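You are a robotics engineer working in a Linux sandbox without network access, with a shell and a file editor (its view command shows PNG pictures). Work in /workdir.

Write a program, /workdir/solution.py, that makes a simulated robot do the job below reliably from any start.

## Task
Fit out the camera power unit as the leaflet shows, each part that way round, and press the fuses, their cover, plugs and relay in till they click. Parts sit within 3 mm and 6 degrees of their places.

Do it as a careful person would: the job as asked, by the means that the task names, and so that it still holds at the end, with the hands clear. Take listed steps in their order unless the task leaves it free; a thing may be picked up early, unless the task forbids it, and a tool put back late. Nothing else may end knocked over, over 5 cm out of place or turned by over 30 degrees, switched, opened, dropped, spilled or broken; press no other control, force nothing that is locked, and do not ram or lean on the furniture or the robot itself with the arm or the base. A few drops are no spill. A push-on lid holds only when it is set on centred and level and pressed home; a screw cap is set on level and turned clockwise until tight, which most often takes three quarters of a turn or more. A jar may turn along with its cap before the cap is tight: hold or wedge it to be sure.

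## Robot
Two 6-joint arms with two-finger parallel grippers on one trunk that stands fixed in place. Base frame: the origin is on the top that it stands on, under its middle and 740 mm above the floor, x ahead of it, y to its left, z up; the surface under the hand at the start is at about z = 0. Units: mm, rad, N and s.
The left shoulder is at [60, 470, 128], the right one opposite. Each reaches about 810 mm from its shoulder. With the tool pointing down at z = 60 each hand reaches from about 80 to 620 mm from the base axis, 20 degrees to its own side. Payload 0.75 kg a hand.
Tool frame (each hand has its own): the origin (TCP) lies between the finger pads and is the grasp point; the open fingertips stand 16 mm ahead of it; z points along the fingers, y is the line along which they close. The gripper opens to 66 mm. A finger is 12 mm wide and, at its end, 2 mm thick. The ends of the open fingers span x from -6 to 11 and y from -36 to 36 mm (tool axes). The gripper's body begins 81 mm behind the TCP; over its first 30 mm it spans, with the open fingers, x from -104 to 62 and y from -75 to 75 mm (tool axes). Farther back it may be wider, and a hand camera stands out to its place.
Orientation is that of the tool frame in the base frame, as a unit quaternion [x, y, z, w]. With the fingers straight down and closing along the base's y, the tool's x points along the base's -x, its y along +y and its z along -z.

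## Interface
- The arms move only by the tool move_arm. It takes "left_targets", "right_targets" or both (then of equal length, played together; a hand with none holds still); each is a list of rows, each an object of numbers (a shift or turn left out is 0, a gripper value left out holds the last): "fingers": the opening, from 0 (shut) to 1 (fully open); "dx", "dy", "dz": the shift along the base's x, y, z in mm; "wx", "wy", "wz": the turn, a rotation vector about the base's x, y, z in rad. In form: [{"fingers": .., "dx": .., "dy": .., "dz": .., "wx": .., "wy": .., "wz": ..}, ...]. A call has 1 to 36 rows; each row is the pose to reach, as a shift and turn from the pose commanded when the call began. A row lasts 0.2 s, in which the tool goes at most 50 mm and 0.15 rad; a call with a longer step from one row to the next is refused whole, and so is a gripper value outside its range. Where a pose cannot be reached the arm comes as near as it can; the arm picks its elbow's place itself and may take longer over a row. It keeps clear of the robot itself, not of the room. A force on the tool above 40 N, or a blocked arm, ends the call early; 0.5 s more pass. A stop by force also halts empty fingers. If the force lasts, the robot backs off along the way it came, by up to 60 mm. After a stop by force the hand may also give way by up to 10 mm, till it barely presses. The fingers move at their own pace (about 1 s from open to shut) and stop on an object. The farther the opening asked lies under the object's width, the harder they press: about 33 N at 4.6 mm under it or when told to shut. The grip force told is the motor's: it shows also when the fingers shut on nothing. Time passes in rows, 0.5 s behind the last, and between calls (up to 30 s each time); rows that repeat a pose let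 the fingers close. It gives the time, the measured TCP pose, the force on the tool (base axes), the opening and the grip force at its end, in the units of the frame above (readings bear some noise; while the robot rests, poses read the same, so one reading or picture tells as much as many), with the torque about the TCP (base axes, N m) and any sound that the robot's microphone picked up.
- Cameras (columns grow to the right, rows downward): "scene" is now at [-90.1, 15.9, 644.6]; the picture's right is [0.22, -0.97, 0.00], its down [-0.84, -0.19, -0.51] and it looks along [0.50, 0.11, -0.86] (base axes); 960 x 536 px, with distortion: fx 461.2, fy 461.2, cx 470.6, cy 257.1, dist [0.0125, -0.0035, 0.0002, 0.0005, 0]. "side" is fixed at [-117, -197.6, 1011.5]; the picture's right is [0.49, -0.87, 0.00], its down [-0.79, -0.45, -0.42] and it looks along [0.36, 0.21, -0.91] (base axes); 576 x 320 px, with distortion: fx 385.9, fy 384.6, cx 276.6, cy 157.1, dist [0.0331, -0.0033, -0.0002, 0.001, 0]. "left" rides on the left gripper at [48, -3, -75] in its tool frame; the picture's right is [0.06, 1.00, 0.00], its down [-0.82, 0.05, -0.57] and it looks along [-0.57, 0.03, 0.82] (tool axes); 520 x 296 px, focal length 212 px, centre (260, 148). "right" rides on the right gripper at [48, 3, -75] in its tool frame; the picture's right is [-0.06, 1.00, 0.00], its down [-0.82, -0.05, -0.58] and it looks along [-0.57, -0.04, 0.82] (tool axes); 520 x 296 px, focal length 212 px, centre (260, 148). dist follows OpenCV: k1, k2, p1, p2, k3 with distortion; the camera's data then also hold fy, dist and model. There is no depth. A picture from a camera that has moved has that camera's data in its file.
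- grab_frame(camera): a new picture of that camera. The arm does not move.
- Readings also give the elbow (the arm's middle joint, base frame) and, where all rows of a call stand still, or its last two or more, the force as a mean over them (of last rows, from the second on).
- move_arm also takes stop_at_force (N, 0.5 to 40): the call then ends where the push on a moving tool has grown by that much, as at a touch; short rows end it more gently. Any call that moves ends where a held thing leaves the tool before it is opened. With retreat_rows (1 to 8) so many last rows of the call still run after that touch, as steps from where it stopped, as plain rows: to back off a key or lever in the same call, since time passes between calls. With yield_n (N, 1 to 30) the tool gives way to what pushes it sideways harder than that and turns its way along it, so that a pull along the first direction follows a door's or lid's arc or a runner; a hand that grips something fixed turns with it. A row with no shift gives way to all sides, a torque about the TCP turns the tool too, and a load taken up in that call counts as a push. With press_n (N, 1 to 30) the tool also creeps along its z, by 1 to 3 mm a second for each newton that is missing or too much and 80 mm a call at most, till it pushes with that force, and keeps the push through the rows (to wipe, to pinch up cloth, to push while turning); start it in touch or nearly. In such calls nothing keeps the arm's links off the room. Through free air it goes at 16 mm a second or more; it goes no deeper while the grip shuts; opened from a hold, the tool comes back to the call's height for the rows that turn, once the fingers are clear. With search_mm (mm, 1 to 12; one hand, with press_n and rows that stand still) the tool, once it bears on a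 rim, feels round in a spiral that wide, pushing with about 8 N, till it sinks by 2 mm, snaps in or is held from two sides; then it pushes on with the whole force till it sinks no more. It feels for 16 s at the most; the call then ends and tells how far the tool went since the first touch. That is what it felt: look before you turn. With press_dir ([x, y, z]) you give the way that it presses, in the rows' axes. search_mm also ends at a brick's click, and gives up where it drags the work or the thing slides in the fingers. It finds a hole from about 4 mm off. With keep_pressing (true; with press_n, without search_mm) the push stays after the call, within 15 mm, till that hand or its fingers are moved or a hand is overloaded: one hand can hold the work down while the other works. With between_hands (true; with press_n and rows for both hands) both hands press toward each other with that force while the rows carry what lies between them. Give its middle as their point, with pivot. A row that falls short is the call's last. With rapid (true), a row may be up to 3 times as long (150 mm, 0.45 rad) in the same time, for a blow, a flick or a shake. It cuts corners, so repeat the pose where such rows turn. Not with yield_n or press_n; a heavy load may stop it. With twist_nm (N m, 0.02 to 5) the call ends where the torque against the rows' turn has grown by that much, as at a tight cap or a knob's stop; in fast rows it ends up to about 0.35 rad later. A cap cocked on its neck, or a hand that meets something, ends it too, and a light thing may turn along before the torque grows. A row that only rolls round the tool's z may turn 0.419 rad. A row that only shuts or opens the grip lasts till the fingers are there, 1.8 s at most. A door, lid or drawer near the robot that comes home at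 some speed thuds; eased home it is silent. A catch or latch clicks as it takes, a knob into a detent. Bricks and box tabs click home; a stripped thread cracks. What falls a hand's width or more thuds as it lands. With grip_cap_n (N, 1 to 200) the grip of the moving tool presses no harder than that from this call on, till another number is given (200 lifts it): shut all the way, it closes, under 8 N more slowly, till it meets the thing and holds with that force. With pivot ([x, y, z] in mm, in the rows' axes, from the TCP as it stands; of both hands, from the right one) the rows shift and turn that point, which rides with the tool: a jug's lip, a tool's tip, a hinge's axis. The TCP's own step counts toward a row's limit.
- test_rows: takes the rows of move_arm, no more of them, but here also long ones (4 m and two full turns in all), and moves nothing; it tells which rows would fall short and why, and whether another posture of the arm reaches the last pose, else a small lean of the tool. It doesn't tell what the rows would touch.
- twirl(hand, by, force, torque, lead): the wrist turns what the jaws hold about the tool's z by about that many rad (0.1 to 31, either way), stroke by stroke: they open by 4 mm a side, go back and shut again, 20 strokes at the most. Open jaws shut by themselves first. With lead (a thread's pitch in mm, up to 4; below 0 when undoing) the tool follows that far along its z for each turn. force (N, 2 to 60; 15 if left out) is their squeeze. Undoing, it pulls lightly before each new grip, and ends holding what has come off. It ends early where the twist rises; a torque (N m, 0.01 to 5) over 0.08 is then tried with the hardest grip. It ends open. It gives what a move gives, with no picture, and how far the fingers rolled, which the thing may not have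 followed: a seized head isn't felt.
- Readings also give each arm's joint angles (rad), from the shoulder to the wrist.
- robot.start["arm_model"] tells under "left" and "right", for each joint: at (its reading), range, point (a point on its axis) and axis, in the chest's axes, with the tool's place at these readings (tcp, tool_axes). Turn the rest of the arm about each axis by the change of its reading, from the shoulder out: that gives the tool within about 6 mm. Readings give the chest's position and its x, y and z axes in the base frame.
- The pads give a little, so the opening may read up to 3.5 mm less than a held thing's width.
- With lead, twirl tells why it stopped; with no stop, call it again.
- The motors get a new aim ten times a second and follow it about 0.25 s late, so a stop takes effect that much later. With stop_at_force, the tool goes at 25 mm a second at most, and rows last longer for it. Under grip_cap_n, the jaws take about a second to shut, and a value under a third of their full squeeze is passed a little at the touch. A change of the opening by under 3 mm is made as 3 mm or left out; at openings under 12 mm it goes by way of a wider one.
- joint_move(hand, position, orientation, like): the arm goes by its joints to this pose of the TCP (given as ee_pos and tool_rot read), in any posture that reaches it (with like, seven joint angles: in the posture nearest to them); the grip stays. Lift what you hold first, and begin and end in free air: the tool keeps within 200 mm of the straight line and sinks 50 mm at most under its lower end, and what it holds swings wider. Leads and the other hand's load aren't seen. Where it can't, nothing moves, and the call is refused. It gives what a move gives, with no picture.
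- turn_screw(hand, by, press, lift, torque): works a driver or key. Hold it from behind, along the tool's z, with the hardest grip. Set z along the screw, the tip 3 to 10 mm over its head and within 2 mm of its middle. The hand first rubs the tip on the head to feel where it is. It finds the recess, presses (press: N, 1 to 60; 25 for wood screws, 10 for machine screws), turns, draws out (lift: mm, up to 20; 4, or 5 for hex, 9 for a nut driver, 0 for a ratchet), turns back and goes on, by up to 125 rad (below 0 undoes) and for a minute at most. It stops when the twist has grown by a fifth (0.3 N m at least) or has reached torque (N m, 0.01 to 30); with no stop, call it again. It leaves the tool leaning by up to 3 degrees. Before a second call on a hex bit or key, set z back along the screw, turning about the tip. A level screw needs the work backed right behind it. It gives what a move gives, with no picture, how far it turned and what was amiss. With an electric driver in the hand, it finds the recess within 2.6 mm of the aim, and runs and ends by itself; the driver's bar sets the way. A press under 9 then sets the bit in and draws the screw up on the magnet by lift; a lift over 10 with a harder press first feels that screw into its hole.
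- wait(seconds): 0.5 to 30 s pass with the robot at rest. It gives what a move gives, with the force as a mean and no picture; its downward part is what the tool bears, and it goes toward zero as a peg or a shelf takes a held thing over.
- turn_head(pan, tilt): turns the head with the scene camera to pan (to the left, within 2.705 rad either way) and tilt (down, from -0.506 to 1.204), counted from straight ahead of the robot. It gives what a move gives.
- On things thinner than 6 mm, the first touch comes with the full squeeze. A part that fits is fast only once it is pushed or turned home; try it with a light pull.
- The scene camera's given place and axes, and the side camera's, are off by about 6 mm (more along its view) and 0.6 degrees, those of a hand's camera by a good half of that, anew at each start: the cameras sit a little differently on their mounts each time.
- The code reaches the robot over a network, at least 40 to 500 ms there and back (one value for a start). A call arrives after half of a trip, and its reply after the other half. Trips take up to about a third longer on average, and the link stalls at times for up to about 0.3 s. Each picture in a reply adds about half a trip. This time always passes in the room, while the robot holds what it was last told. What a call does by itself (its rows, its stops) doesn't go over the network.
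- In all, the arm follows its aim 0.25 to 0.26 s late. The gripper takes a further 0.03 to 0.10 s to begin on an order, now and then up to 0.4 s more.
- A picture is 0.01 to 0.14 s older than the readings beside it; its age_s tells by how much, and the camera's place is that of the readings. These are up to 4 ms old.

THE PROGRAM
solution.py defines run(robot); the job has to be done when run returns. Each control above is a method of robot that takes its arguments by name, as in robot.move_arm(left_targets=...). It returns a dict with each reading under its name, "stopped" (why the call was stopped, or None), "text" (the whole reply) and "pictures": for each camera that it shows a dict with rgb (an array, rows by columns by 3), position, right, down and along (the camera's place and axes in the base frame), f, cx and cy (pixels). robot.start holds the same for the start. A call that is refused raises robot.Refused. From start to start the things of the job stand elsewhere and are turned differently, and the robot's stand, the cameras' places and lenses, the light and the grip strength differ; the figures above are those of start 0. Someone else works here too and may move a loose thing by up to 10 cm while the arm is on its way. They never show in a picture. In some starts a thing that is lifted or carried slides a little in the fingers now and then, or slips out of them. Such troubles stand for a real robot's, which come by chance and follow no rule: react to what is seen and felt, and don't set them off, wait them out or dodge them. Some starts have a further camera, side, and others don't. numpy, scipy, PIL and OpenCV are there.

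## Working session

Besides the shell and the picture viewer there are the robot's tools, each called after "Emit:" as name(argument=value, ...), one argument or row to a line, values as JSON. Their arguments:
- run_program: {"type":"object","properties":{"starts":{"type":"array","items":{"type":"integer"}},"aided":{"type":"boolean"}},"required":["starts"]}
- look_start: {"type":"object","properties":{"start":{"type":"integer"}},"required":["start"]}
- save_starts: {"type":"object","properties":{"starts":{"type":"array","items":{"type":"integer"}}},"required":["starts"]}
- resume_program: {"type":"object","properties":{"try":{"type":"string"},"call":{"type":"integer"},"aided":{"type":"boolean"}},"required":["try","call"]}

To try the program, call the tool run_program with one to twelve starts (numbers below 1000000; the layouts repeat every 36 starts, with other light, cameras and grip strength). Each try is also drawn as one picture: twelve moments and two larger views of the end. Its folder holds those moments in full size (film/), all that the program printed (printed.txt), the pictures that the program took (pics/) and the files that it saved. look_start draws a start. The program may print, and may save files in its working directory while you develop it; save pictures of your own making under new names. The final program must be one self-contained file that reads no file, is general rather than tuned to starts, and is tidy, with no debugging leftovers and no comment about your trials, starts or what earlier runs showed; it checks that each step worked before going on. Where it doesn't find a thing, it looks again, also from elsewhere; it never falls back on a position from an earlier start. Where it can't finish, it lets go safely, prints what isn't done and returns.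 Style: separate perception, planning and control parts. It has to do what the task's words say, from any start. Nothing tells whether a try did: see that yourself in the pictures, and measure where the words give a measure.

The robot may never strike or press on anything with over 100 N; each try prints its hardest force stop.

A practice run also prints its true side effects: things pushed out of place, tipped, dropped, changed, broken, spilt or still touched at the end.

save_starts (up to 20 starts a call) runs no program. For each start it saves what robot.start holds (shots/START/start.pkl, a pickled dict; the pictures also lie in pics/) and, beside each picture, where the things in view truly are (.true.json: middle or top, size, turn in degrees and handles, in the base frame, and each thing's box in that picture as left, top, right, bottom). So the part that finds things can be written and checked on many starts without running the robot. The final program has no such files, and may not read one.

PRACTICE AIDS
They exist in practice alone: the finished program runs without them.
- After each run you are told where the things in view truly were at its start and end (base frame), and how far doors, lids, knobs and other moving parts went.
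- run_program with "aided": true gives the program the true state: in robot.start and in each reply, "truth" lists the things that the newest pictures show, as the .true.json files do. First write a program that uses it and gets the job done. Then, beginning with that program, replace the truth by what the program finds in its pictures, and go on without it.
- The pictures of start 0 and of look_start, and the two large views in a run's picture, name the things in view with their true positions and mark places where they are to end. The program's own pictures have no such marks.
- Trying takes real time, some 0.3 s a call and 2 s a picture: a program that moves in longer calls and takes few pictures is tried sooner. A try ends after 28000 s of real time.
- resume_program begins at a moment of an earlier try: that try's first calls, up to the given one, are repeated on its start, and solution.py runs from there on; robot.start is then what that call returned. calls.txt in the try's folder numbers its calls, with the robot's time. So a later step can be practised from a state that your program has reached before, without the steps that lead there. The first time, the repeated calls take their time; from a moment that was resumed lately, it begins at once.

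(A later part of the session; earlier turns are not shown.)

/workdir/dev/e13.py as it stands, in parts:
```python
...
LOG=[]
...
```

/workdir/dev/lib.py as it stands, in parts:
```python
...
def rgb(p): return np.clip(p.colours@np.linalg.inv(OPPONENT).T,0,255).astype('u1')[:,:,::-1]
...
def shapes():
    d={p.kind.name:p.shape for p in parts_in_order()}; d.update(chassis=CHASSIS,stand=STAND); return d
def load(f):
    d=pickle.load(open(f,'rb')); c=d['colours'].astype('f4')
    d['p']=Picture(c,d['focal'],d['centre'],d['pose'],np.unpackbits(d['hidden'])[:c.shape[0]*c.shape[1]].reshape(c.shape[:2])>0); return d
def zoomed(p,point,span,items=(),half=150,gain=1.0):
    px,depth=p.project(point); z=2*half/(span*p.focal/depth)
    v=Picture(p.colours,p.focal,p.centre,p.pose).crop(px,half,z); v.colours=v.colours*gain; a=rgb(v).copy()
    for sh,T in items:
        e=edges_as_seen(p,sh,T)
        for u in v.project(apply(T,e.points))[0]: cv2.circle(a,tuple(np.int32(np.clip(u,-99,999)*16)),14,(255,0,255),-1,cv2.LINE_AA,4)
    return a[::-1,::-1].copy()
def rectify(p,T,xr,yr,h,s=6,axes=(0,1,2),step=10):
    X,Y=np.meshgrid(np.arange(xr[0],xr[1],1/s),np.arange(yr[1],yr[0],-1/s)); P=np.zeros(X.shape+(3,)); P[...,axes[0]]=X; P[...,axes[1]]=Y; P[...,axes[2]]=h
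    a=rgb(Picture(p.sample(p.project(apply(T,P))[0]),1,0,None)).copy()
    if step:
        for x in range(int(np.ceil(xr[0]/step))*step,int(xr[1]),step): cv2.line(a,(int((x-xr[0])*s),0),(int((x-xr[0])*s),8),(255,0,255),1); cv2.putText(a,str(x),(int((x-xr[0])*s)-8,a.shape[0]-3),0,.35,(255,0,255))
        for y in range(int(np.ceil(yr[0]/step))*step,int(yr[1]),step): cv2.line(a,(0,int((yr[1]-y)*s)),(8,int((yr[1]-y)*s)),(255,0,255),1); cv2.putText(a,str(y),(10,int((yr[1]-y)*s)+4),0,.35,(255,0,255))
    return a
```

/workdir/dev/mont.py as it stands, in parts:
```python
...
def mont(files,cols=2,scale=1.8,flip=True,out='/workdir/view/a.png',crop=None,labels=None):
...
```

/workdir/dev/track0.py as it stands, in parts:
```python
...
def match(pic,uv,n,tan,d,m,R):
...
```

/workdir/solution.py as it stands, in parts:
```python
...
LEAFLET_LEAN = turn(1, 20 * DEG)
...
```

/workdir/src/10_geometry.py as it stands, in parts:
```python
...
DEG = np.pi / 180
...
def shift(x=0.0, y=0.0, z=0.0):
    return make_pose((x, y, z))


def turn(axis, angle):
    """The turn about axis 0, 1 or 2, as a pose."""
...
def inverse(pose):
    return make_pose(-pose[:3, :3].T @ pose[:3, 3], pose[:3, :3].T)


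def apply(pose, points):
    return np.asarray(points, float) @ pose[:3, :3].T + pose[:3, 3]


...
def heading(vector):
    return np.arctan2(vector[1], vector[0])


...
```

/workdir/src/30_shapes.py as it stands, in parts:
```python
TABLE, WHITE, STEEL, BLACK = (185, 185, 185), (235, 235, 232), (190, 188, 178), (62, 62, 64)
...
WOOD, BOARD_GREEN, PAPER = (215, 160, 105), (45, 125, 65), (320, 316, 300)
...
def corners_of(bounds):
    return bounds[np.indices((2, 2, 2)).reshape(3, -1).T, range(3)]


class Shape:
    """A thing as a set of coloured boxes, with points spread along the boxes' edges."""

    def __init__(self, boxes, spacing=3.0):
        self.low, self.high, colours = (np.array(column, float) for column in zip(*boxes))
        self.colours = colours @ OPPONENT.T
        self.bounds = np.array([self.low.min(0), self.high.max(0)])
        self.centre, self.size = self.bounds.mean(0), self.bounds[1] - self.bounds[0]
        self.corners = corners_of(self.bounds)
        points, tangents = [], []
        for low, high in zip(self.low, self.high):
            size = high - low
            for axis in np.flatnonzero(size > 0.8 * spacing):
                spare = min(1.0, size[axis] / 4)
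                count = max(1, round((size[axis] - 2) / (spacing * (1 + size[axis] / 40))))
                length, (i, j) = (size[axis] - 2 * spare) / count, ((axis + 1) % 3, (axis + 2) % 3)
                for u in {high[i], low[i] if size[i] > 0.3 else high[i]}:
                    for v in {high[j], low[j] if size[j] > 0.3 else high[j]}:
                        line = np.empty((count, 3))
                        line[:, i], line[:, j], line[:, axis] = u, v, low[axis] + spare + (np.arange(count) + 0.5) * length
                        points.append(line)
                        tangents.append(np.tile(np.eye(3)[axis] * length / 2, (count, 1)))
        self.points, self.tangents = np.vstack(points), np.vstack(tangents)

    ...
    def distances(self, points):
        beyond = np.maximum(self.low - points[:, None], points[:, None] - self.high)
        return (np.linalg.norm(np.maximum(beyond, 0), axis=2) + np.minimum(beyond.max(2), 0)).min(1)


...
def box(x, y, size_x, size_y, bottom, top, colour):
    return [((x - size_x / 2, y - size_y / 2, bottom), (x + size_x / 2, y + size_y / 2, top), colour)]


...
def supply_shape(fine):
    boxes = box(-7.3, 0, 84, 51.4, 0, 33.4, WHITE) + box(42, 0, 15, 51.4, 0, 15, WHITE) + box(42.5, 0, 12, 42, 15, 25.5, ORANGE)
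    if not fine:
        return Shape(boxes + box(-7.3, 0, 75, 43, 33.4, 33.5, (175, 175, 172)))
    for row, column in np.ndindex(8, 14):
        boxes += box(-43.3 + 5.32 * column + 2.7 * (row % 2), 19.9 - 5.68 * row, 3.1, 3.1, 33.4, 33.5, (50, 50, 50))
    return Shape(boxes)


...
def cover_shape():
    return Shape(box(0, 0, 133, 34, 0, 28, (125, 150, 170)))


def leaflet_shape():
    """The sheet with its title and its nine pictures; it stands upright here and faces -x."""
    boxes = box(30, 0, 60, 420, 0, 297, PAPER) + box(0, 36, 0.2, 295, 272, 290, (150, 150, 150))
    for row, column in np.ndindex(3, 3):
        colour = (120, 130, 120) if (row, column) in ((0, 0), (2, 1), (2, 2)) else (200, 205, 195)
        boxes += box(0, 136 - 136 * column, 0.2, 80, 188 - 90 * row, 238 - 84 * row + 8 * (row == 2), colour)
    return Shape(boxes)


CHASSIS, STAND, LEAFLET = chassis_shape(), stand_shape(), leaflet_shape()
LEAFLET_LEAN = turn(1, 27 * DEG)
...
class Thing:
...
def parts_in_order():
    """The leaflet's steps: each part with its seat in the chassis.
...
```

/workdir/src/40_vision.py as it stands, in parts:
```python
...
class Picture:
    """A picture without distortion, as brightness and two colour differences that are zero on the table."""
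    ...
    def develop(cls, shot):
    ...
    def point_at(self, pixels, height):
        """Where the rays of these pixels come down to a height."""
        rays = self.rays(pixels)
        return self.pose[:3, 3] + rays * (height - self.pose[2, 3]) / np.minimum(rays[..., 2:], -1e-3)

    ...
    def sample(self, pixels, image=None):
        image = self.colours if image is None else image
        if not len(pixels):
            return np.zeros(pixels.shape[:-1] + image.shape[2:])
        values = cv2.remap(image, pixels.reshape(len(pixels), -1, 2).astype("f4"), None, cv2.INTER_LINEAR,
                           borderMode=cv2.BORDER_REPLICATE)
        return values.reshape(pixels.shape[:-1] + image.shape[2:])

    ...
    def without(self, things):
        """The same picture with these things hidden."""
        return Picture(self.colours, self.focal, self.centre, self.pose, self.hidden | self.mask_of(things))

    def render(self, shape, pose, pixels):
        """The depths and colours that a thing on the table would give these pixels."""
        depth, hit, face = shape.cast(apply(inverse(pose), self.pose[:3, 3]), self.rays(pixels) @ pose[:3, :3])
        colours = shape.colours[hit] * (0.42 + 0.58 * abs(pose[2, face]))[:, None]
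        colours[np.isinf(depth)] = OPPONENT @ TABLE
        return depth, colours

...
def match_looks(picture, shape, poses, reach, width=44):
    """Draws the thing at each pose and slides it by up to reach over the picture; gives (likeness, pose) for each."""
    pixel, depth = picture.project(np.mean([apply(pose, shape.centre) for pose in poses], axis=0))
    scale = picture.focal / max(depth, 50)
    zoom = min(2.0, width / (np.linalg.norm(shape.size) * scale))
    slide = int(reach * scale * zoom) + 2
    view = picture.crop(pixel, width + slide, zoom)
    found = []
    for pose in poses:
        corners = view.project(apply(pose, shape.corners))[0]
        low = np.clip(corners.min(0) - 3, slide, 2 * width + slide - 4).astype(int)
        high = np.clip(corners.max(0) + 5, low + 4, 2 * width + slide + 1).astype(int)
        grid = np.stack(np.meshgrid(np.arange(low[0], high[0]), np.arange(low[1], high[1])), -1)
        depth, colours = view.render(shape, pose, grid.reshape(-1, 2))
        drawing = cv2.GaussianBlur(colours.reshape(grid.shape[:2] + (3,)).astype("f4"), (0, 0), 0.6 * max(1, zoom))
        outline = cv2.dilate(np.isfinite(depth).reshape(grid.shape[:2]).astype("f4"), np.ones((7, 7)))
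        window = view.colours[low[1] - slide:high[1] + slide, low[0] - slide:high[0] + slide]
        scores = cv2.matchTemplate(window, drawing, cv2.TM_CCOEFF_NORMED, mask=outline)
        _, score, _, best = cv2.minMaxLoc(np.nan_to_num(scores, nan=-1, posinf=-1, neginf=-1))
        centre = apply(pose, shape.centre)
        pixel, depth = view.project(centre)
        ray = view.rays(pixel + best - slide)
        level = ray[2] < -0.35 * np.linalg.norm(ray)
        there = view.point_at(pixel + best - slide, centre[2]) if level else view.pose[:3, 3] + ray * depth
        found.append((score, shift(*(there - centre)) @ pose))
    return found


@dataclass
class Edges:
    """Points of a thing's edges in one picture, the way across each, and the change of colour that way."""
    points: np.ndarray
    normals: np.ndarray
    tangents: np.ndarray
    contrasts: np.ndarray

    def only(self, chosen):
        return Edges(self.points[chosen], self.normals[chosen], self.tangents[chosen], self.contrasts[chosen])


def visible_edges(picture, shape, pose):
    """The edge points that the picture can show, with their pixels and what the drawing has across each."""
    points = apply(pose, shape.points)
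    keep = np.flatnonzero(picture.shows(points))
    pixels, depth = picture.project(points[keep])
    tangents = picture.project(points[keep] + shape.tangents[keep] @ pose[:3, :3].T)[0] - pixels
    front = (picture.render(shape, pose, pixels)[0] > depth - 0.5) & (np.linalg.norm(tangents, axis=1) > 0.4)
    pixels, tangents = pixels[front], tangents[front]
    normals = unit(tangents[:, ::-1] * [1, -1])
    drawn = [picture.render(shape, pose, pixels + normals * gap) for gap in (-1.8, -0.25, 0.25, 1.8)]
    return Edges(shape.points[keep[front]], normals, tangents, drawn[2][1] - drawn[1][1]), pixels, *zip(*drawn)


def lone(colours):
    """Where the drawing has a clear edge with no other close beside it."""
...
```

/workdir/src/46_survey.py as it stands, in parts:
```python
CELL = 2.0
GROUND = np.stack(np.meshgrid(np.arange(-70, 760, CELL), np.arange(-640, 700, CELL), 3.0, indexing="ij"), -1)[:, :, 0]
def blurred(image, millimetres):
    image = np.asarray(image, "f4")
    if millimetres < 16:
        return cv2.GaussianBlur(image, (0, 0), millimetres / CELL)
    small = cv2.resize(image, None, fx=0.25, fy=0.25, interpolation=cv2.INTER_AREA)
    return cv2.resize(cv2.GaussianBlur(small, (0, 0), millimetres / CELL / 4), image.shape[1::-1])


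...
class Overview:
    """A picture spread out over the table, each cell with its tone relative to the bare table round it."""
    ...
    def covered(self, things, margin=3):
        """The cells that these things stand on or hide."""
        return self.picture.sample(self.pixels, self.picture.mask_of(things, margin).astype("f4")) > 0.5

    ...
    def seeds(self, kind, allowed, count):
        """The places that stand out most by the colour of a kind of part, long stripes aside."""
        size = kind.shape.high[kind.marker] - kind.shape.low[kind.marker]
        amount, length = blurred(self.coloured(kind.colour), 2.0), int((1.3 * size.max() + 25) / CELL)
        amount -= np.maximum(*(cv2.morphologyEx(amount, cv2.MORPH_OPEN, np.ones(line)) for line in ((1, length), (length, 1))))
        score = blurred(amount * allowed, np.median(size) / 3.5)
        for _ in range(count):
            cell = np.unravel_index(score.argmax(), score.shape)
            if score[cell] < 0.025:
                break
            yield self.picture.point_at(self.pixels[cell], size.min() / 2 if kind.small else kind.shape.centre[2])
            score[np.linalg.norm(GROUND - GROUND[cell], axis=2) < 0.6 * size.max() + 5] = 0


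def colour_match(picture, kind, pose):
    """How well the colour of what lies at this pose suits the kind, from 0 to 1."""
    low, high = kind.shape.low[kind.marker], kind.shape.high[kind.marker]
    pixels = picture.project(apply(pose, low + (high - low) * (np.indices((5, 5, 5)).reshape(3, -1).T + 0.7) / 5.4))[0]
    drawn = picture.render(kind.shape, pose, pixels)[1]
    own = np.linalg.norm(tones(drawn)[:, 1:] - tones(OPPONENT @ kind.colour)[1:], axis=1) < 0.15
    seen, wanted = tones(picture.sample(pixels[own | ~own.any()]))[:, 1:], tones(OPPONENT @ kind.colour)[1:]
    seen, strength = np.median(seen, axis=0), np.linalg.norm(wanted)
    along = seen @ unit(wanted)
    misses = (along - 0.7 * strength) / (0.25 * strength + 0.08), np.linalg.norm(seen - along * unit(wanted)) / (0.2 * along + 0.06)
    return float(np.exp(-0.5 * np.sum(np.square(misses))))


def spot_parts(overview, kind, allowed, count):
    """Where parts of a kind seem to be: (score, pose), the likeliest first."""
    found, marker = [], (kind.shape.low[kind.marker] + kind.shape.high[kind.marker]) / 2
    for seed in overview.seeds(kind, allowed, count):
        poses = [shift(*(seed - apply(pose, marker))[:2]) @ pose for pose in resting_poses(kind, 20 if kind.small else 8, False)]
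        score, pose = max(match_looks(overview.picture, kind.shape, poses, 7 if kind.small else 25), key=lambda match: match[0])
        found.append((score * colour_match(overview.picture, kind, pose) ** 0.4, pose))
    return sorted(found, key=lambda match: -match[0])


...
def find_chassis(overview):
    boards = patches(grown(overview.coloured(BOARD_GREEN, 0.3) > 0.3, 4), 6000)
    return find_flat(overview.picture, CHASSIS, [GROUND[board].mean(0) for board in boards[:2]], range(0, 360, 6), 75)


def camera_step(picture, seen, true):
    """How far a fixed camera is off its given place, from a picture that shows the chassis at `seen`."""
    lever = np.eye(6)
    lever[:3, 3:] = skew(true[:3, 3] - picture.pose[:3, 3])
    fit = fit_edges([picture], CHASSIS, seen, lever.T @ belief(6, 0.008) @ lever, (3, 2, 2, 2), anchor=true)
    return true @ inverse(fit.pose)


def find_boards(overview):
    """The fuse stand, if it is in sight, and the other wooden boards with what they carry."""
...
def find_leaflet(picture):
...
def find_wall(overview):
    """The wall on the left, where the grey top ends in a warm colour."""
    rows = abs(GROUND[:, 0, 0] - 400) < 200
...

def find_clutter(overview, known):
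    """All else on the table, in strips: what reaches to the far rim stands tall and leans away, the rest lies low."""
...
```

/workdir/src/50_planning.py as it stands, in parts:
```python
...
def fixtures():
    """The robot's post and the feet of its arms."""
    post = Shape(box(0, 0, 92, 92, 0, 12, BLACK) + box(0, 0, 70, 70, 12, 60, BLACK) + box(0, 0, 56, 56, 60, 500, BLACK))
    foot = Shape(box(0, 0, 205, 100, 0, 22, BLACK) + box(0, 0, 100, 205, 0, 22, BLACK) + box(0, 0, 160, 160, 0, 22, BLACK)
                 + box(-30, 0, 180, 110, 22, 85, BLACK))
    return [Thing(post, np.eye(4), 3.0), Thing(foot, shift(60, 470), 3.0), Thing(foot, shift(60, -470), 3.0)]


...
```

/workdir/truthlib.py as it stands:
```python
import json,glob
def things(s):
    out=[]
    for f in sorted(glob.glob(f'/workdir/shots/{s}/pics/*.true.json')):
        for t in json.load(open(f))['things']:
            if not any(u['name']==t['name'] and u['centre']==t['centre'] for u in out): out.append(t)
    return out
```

View /workdir/view/a.png

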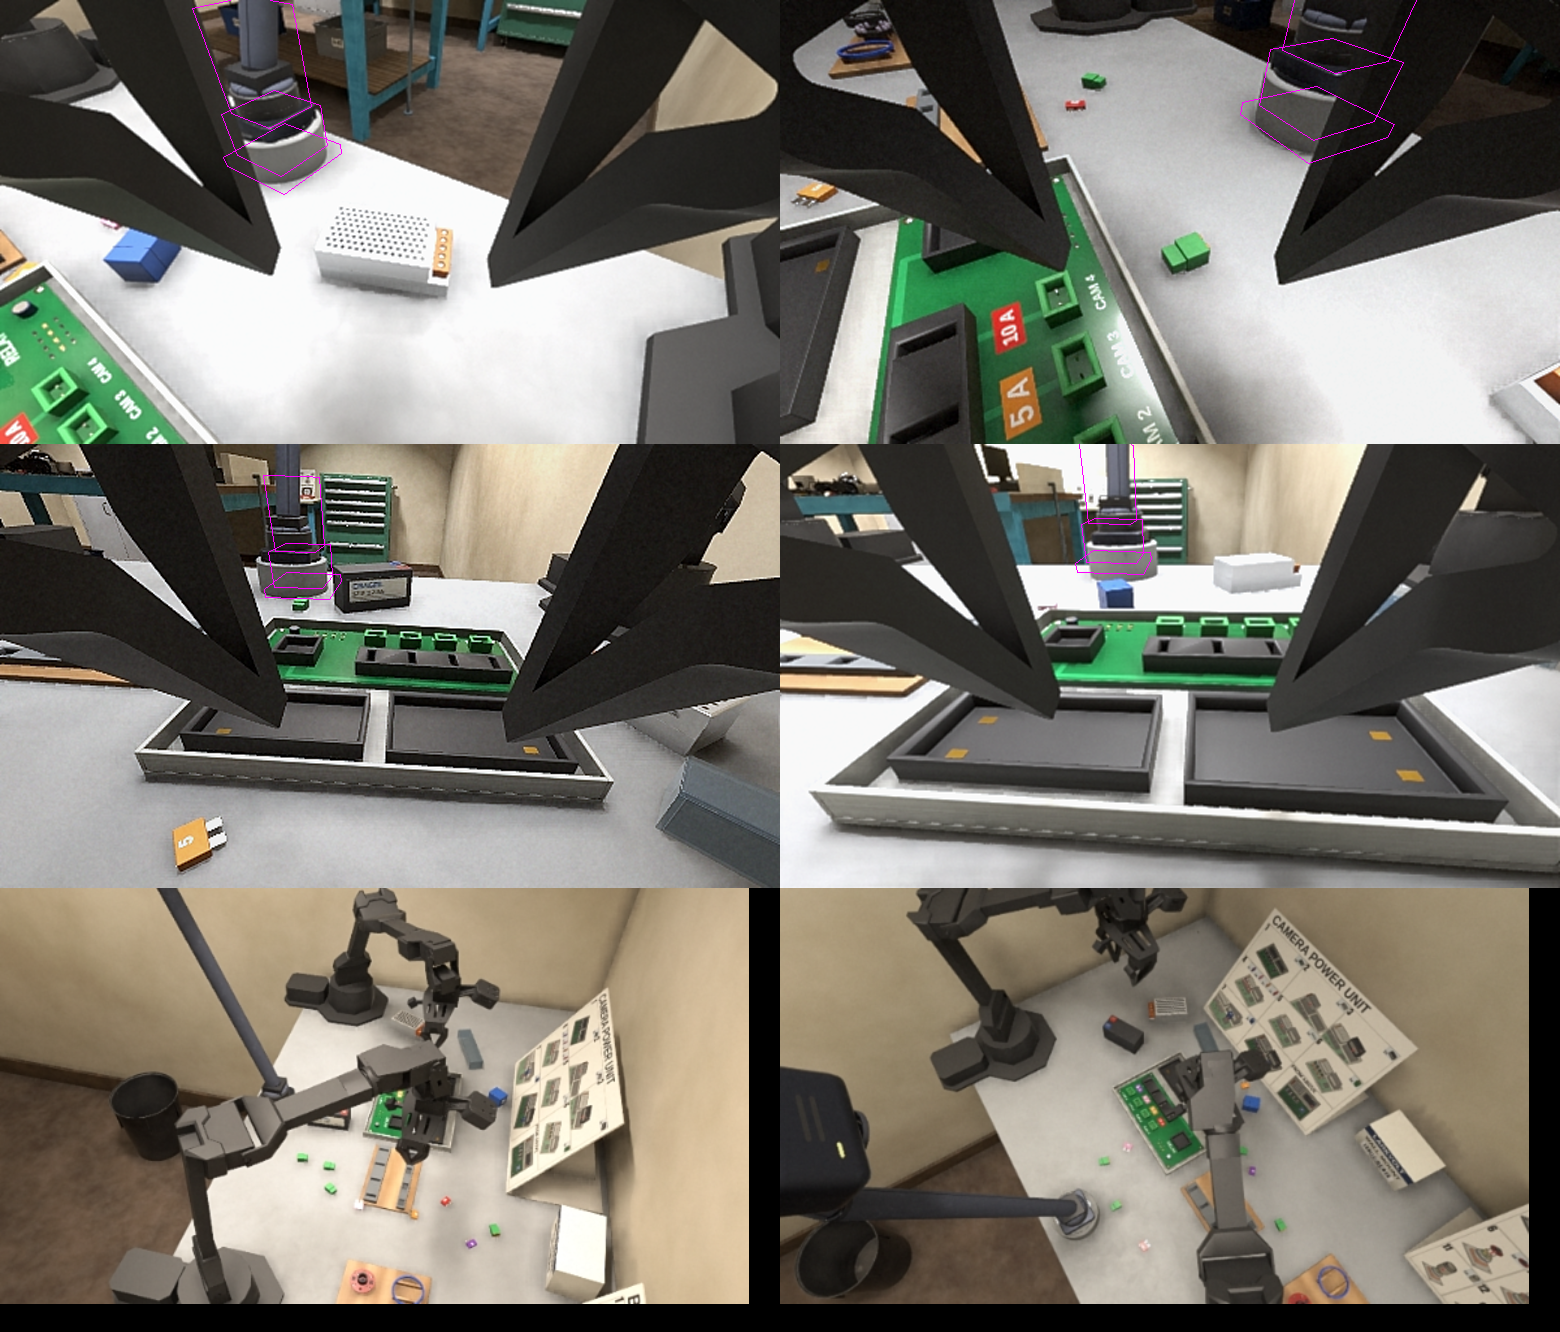

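```bash
cd /workdir && python3 - <<'E'
s=open('src/50_planning.py').read()
a=s.index('    post = Shape('); b=s.index('    foot = Shape(')
s=s[:a]+'''    post = Shape(box(0, 0, 94, 56, 0, 45, BLACK) + box(0, 0, 56, 94, 0, 45, BLACK) + box(0, 0, 78, 78, 0, 60, BLACK)
                 + box(0, 0, 56, 56, 60, 110, BLACK) + box(-18, 0, 76, 44, 110, 200, BLACK) + box(-55, 0, 90, 44, 200, 340, BLACK))
'''+s[b:]
open('src/50_planning.py','w').write(s)
s=open('src/30_shapes.py').read()
s=s.replace("188 - 90 * row, 238 - 84 * row + 8 * (row == 2), colour)","200 - 90 * row, 250 - 84 * row + 6 * (row == 2), colour)").replace("295, 272, 290,","295, 276, 294,")
open('src/30_shapes.py','w').write(s)
E
python3 dev/s2.py 0 1 2 5 9 11 3 4 6 7 8 10
```

```text
0 2.5 5.0 supp:63*,54*,17 batt:90*,71*,42 purp:91*,42*,25* pink:41*,14,10 oran:76*,62,62 red :91*,56*,11 fuse:71*,56,33 plug:95*,93*,92*,89*,84*,84* rela:87*,18,15 [1, 1, 2, 6, 1, 1, 6, 1, 0, 0, 2, 1] [[0.0, -4.0, -3]]
1 2.6 4.4 supp:71*,70*,26 batt:44,37,26 purp:84*,61*,46* pink:46*,43*,23 oran:75*,73,60 red :83*,56*,45 fuse:77*,56,33 plug:95*,94*,89*,89*,88*,85* rela:93*,67*,43* [3, 1, 8, 7, 1, 3, 1, 1, 1, 0, 0] []
2 2.4 4.5 supp:44,43,42 batt:67*,22,21 purp:73*,37*,34* pink:49*,37,26 oran:67,63,62 red :76*,53,40 fuse:78*,57,34 plug:93*,93*,86*,85*,84*,75* rela:92*,73*,16 [1, 9, 2, 1, 1, 0, 1, 1, 0, 0] []
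5 2.3 4.4 supp:43,42,42 batt:85*,82*,26 purp:76* pink:52*,11,8 oran:67,67,66 red :90*,69,47 fuse:50,29,25 plug:93*,93*,93*,91*,87*,83* rela:88*,65*,50* [1, 5, 3, 1, 1, 1, 0, 2, 1] []
9 2.3 4.3 supp:71*,24,18 batt:87*,72*,25 purp:86*,52*,37* pink:74*,57*,11 oran:88*,67,64 red :91*,80*,68 fuse:67*,63*,29 plug:94*,93*,91*,89*,87*,87* rela:92*,80*,15 [1, 1, 0, 0, 0, 0, 7, 0, 1, 0, 1, 1] [[0.0, 3.0, -3]]
11 2.2 4.2 supp:45*,17,14 batt:87*,42,31 purp:83*,27*,27* pink:76*,60*,13 oran:63*,46,45 red :88*,58*,40 fuse:70*,59*,27 plug:93*,91*,89*,88*,85*,84* rela:93*,62*,34* [1, 1, 1, 2, 4, 1, 6, 0, 0, 1, 1, 0] [[1.0, 6.0, -2]]
3 2.3 4.4 supp:63*,23,17 batt:83*,60*,22 purp:90*,40* pink:57*,36,15 oran:64*,56,54 red :76*,63,37* fuse:75*,63*,45 plug:93*,92*,92*,90*,89*,80* rela:94*,72*,17 [3, 2, 1, 0, 1, 0, 6, 0, 0, 1, 1, 1] [[1.0, 5.0, -2]]
4 2.4 4.7 supp:79*,43,41 batt:85*,41,17 purp:91*,74* pink:82*,63*,9 oran:88*,64,62 red :90*,51,27 fuse:68*,60*,25 plug:94*,90*,90*,86*,86*,82* rela:86*,80*,16 [1, 2, 1, 6, 1, 1, 9, 0, 0, 1, 2, 1] [[2.0, 3.0, -2]]
6 2.4 4.8 supp:77*,77*,27 batt:68*,35*,33 purp:89*,36* pink:78*,72*,7 oran:88*,73,66 red :91*,90*,66 fuse:50,45*,25 plug:93*,92*,91*,86*,84*,83* rela:86*,17,16 [2, 2, 1, 0, 1, 1, 0, 1, 1, 1, 1] []
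7 2.5 4.8 supp:61*,25,21 batt:84*,83*,40 purp:87*,42* pink:78*,51*,7 oran:81*,58,55 red :92*,88*,68 fuse:74*,55*,21 plug:94*,92*,92*,88*,83*,67* rela:93*,56*,16 [2, 2, 0, 6, 1, 1, 1, 1, 1, 0, 0, 1] []
8 2.4 4.6 supp:79*,78*,25 batt:86*,84*,41 purp:90*,50* pink:80*,57*,10 oran:90*,69,69 red :91*,78*,67 fuse:59*,54*,26 plug:94*,93*,92*,92*,91*,86* rela:90*,88*,14 [3, 1, 0, 6, 0, 1, 14, 1, 1, 1, 1, 1] []
10 2.3 4.4 supp:82*,82*,18 batt:91*,41,24 purp:86*,47*,37* pink:64*,61*,37 oran:86*,65,59 red :76,74*,40 fuse:62*,61*,28 plug:95*,95*,93*,92*,87*,80* rela:93*,76*,16 [3, 0, 0, 0, 0, 7, 2, 1, 1, 1, 1] [[-1.0, 2.0, -2]]
```

View /workdir/view/a.png

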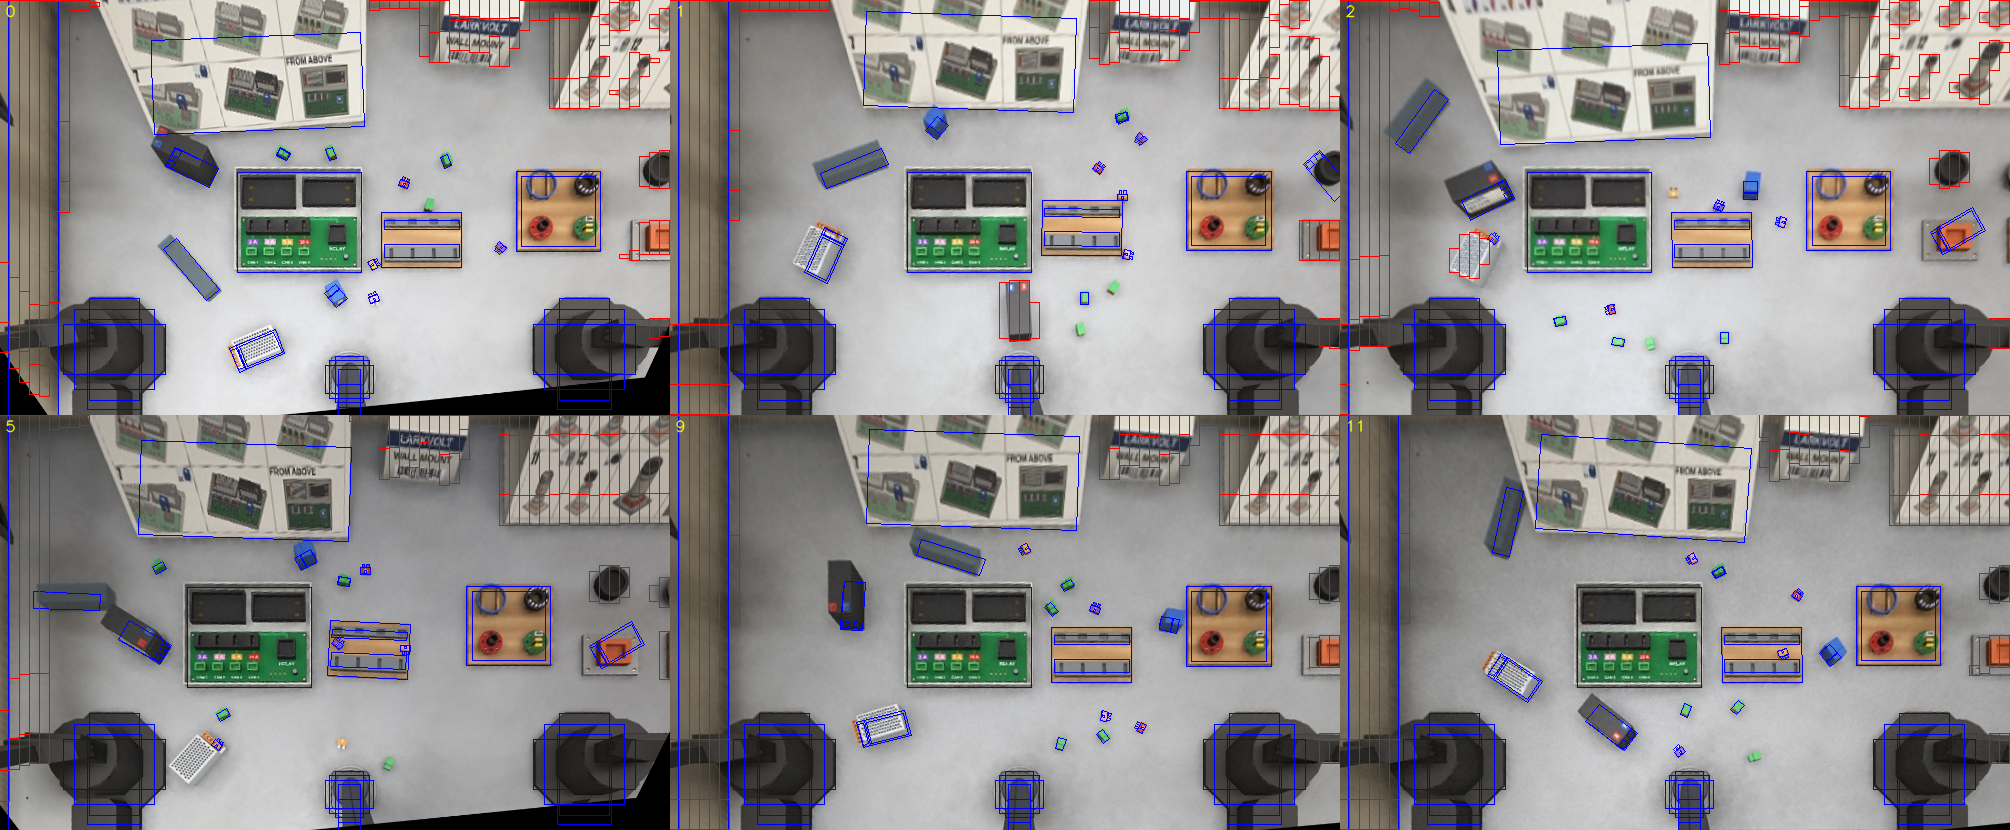

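```bash
cd /workdir && cat > dev/s5.py <<'E'
from lib import *
from truthlib import things as TT
ims=[]
for s in (4,):
    p=Picture.develop(pickle.load(open(f'runs/008_start{s}/scene.pkl','rb'))); ov=Overview(p.without(fixtures()))
    ch=find_chassis(ov); true=shift(round((ch[0,3]-13)/50)*50+13,round(ch[1,3]/50)*50); p.pose=camera_step(ov.picture,ch,true)@p.pose
    t=[t for t in TT(s) if t['name']=='leaflet'][0]; c=t['centre']
    T=shift(c[0],c[1])@turn(2,t['yaw']*DEG+np.pi/2)@shift(-96)@LEAFLET_LEAN@turn(2,np.pi)
    ims.append(rectify(p,T,(-240,240),(-30,310),0,1.8,(1,2,0),20))
S=shapes()
for f in sorted(glob.glob('runs/01[35]*/keep/*look_fuse_cover*'))[:8:2]:
    d=load(f); ims.append(zoomed(d['p'],apply(d['items'][0][1],S['fuse cover'].centre),170,[],150))
mont([ims[0],np.vstack([np.hstack(ims[1:3]),np.hstack(ims[3:5])])],2,1,False)
E
python3 dev/s5.py
```

```text
Traceback (most recent call last):
  File "/workdir/dev/s5.py", line 13, in <module>
    mont([ims[0],np.vstack([np.hstack(ims[1:3]),np.hstack(ims[3:5])])],2,1,False)
                 ~~~~~~~~~^^^^^^^^^^^^^^^^^^^^^^^^^^^^^^^^^^^^^^^^^^^
ValueError: all the input array dimensions except for the concatenation axis must match exactly, but along dimension 1, the array at index 0 has size 602 and the array at index 1 has size 301
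```

View /workdir/view/a.png

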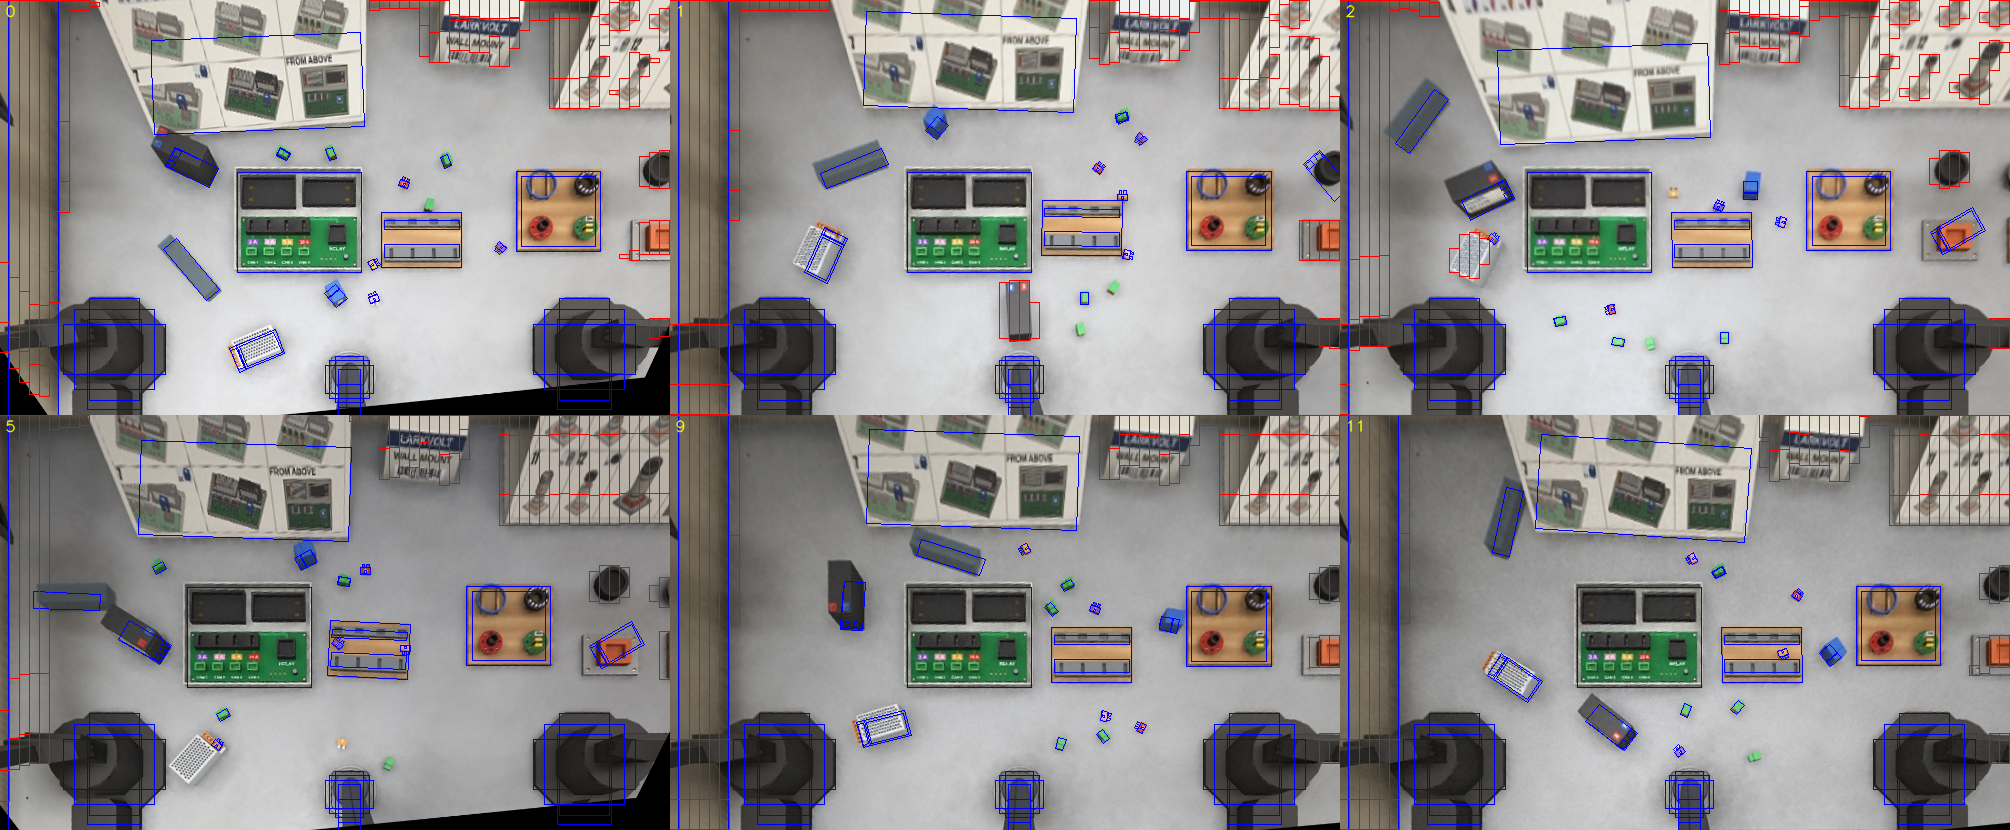

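```bash
cd /workdir && sed -i 's/\[:8:2\]/[-4:]/' dev/s5.py && python3 dev/s5.py && echo ok
```

```text
ok
```

View /workdir/view/a.png

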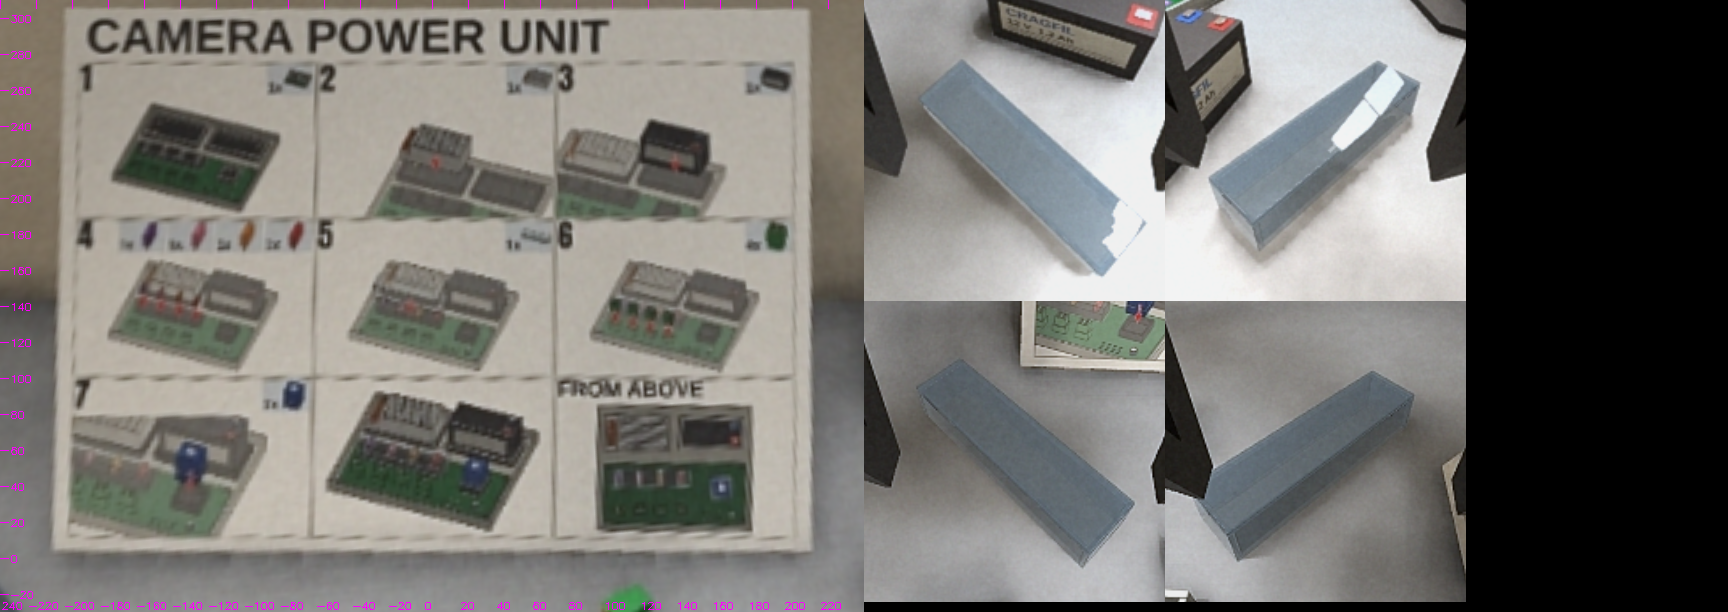

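```bash
cd /workdir && python3 - <<'E'
s=open('src/30_shapes.py').read()
a=s.index('    boxes = box(30, 0, 60, 420'); b=s.index('CHASSIS, STAND, LEAFLET')
s=s[:a]+'''    boxes = box(30, 0, 60, 420, 0, 298, PAPER)
    for y, width, bottom, top, grey in ((45, 286, 276, 294, 150), (126, 77, 198, 238, 90), (-18, 87, 185, 223, 190),
                                        (-115, 85, 185, 227, 160), (128, 80, 110, 155, 190), (-5, 80, 110, 155, 190),
                                        (-138, 80, 110, 155, 190), (148, 95, 10, 73, 190), (-5, 100, 23, 80, 100),
                                        (-136, 82, 12, 81, 110)):
        boxes += box(0, y, 0.2, width, bottom, top, (grey, grey, grey))
    return Shape(boxes)


'''+s[b:]
s=s.replace('''    def __init__(self, boxes, spacing=3.0):
''','''    def __init__(self, boxes, spacing=3.0, shade=0.58):
        self.shade = shade
''').replace('''"""A thing as a set of coloured boxes, with points spread along the boxes' edges."""''','''"""A thing as coloured boxes, with points spread along their edges; its upright faces are darker by `shade`."""''')
s=s.replace("Shape(box(0, 0, 133, 34, 0, 28, (125, 150, 170)))","Shape(box(0, 0, 133, 34, 0, 28, (104, 122, 138)), shade=0.08)")
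s=s.replace("    if not fine:\n        return Shape(boxes + box(-7.3, 0, 75, 43, 33.4, 33.5, (175, 175, 172)))","    if not fine:\n        return Shape(boxes + box(-7.3, 0, 75, 43, 33.4, 33.5, (175, 175, 172)), shade=0.35)").replace("(50, 50, 50))\n    return Shape(boxes)","(50, 50, 50))\n    return Shape(boxes, shade=0.35)")
open('src/30_shapes.py','w').write(s)
s=open('src/40_vision.py').read()
s=s.replace("(0.42 + 0.58 * abs(pose[2, face]))[:, None]","(1 - shape.shade * (1 - abs(pose[2, face])))[:, None]")
open('src/40_vision.py','w').write(s)
s=open('src/46_survey.py').read()
a=s.index('        score = blurred(amount * allowed'); b=s.index('def colour_match(')
s=s[:a]+'''        score = blurred(amount * allowed, np.median(size) / 3.5)
        cells = np.argwhere((score > 0.025) & (score >= cv2.dilate(score, np.ones((int(0.6 * size.max() / CELL) * 2 + 1,) * 2))))
        cells = sorted(map(tuple, cells), key=lambda cell: -score[cell])[:count]
        return [self.picture.point_at(self.pixels[cell], size.min() / 2 if kind.small else kind.shape.centre[2]) for cell in cells]


'''+s[b:]
a=s.index('    return sorted(found, key=lambda match: -match[0])')
s=s.replace('''    return sorted(found, key=lambda match: -match[0])
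''','''    return found


def centre_of(thing):
    return apply(thing.pose, thing.shape.centre)


def find_parts(overview, parts, allowed, missed):
    """A pose for as many of the parts as show. The big ones go first, as they bear patches in the small ones' colours.

    A place where a closer look has missed a kind, given as (kind, point), counts for less.
    """
    found = {}
    for small in (False, True):
        options = []
        for kind in dict.fromkeys(part.kind for part in parts if part.kind.small == small):
            for score, pose in spot_parts(overview, kind, allowed, 3 + sum(part.kind is kind for part in parts)):
                thing = Thing(kind.shape, pose)
                score -= 0.25 * sum(other is kind and np.linalg.norm((centre_of(thing) - point)[:2]) < 18 for other, point in missed)
                options.append((score, kind, thing))
        for score, kind, thing in sorted(options, key=lambda option: -option[0]):
            part = next((part for part in parts if part.kind is kind and part not in found), None)
            apart = [other.shape.distances(apply(inverse(other.pose), [centre_of(thing)]))[0] > 4 for other in found.values()]
            if part is not None and score > 0.3 and all(apart):
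                found[part] = thing
                trace("  spotted", kind.name, score, centre_of(thing).round())  #dev
        allowed = allowed & ~overview.covered(found.values(), 2)
    return {part: thing.pose for part, thing in found.items()}
''')
open('src/46_survey.py','w').write(s)
E
cat > dev/s2.py <<'E'
from lib import *
from truthlib import things as TT
NM={'supply':'supply module','battery':'backup battery','plug':'output plug','relay':'blue relay'}
ims=[];lab=[]; LOG=[]
def trace(*a): LOG.append(a)
find_parts.__globals__['trace']=trace
for s in map(int,sys.argv[1:]):
    t0=time.time(); p=Picture.develop(pickle.load(open(f'runs/008_start{s}/scene.pkl','rb'))); ov=Overview(p.without(fixtures())); T=TT(s); LOG.clear()
    ch=find_chassis(ov); true=shift(round((ch[0,3]-13)/50)*50+13,round(ch[1,3]/50)*50)
    p.pose=camera_step(ov.picture,ch,true)@p.pose; ov=Overview(p.without(fixtures()))
    known=[Thing(CHASSIS,true)]+find_boards(ov)+find_leaflet(p)+find_wall(ov); t1=time.time()
    allowed=~ov.covered([k for k in known if k.shape is not STAND],1)&(GROUND[...,1]>-430)&(GROUND[...,0]<640); out=[]
    im=rgb(Picture(p.sample(ov.pixels),1,0,None)).copy()
    F=find_parts(ov,parts_in_order(),allowed,[]); known+=[Thing(q.shape,P) for q,P in F.items()]
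    for _,name,sc,c in LOG:
        tr=[t['centre'] for t in T if t['name']==NM.get(name,name)]; out.append('%s %d/%s'%(name[:3],sc*100,'?' if not tr else round(min(np.linalg.norm((c-x)[:2]) for x in tr))))
    cl=find_clutter(ov,known)
    for t in known+cl+fixtures():
        for l,h in (zip(t.shape.low,t.shape.high) if t in cl or len(t.shape.low)<7 else [t.shape.bounds]):
            c=apply(t.pose,corners_of(np.array([l,h]))); cv2.polylines(im,[cv2.convexHull(((c[:,:2]-GROUND[0,0,:2])/CELL)[:,::-1].round().astype('i4'))],True,(0,0,255) if t in cl else (255,0,0))
    lf=[t.pose for t in known if t.shape is LEAFLET][0]
    print(s,'%.1f %.1f'%(t1-t0,time.time()-t1),len(F),*out,[(lf[:2,3]-[t['centre'][0]-96,t['centre'][1]]).round().tolist()+[round(heading(lf[:,1])/DEG-t['yaw']-180)] for t in T if t['name']=='leaflet'])
    ims.append(im[::-1,::-1].copy()); lab.append(str(s))
mont(ims[:6],3,1,False,labels=lab[:6])
E
python3 dev/s2.py 0 1 2 5 9 11 3 4 6 7 8 10
```

```text
0 2.4 4.5 12 bat 90/1 fus 72/18 sup 62/1 plu 95/1 plu 93/0 plu 92/0 pur 91/2 red 91/1 rel 87/1 plu 84/0 ora 76/1 pin 41/6 [[9.0, -1.0, -1]]
1 2.4 4.2 12 fus 88/1 sup 75/2 bat 58/5 plu 95/1 rel 93/0 plu 89/1 plu 88/0 plu 85/1 pur 84/1 red 83/0 ora 75/7 pin 46/8 []
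2 2.3 4.6 12 fus 89/1 sup 71/3 bat 67/1 plu 93/0 rel 92/0 plu 86/1 plu 85/0 plu 84/0 red 76/1 pur 73/9 ora 66/1 pin 49/2 []
5 2.3 4.8 12 bat 85/1 sup 75/2 fus 51/30 plu 93/1 plu 93/1 plu 93/0 red 90/1 rel 89/2 plu 83/1 ora 79/0 pur 76/5 pin 52/3 []
9 2.3 4.5 12 bat 87/1 fus 72/15 sup 72/1 plu 94/0 plu 93/1 rel 92/1 plu 91/0 red 91/0 plu 89/1 ora 88/0 pur 86/0 pin 74/0 [[6.0, 2.0, -1]]
11 2.4 4.3 12 bat 87/1 fus 80/2 sup 46/1 rel 93/0 plu 93/0 plu 91/0 plu 89/1 red 88/1 plu 85/0 pur 83/1 pin 76/2 ora 63/4 [[6.0, 6.0, 0]]
3 2.3 4.3 12 bat 83/2 fus 70/19 sup 64/3 rel 94/1 plu 93/0 plu 92/1 plu 90/1 pur 90/1 plu 80/1 red 76/0 ora 64/1 pin 57/0 [[6.0, 5.0, 0]]
4 2.3 4.6 12 bat 85/2 sup 82/4 fus 74/14 plu 94/0 pur 91/0 red 90/1 plu 90/0 plu 90/1 ora 88/1 rel 86/1 plu 86/1 pin 82/6 [[9.0, 6.0, -1]]
6 2.3 4.6 12 sup 80/86 fus 69/8 bat 68/2 plu 93/0 plu 92/1 red 91/1 plu 91/1 pur 89/1 ora 88/1 plu 86/1 rel 86/1 pin 78/0 []
7 2.3 4.4 12 fus 86/0 bat 83/1 sup 62/2 plu 94/1 rel 93/0 red 92/0 plu 92/1 plu 92/0 pur 87/0 ora 81/1 pin 78/6 plu 67/4 []
8 2.3 4.6 12 bat 86/1 sup 81/87 fus 64/15 plu 94/1 plu 93/1 plu 92/1 plu 92/1 red 91/1 ora 90/0 rel 90/1 pur 90/0 pin 80/6 []
10 2.3 4.4 12 bat 91/0 sup 85/2 fus 76/5 plu 95/2 rel 93/1 plu 93/1 plu 92/1 pur 86/0 ora 86/0 plu 80/1 red 74/1 pin 64/0 [[5.0, 3.0, 0]]
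```

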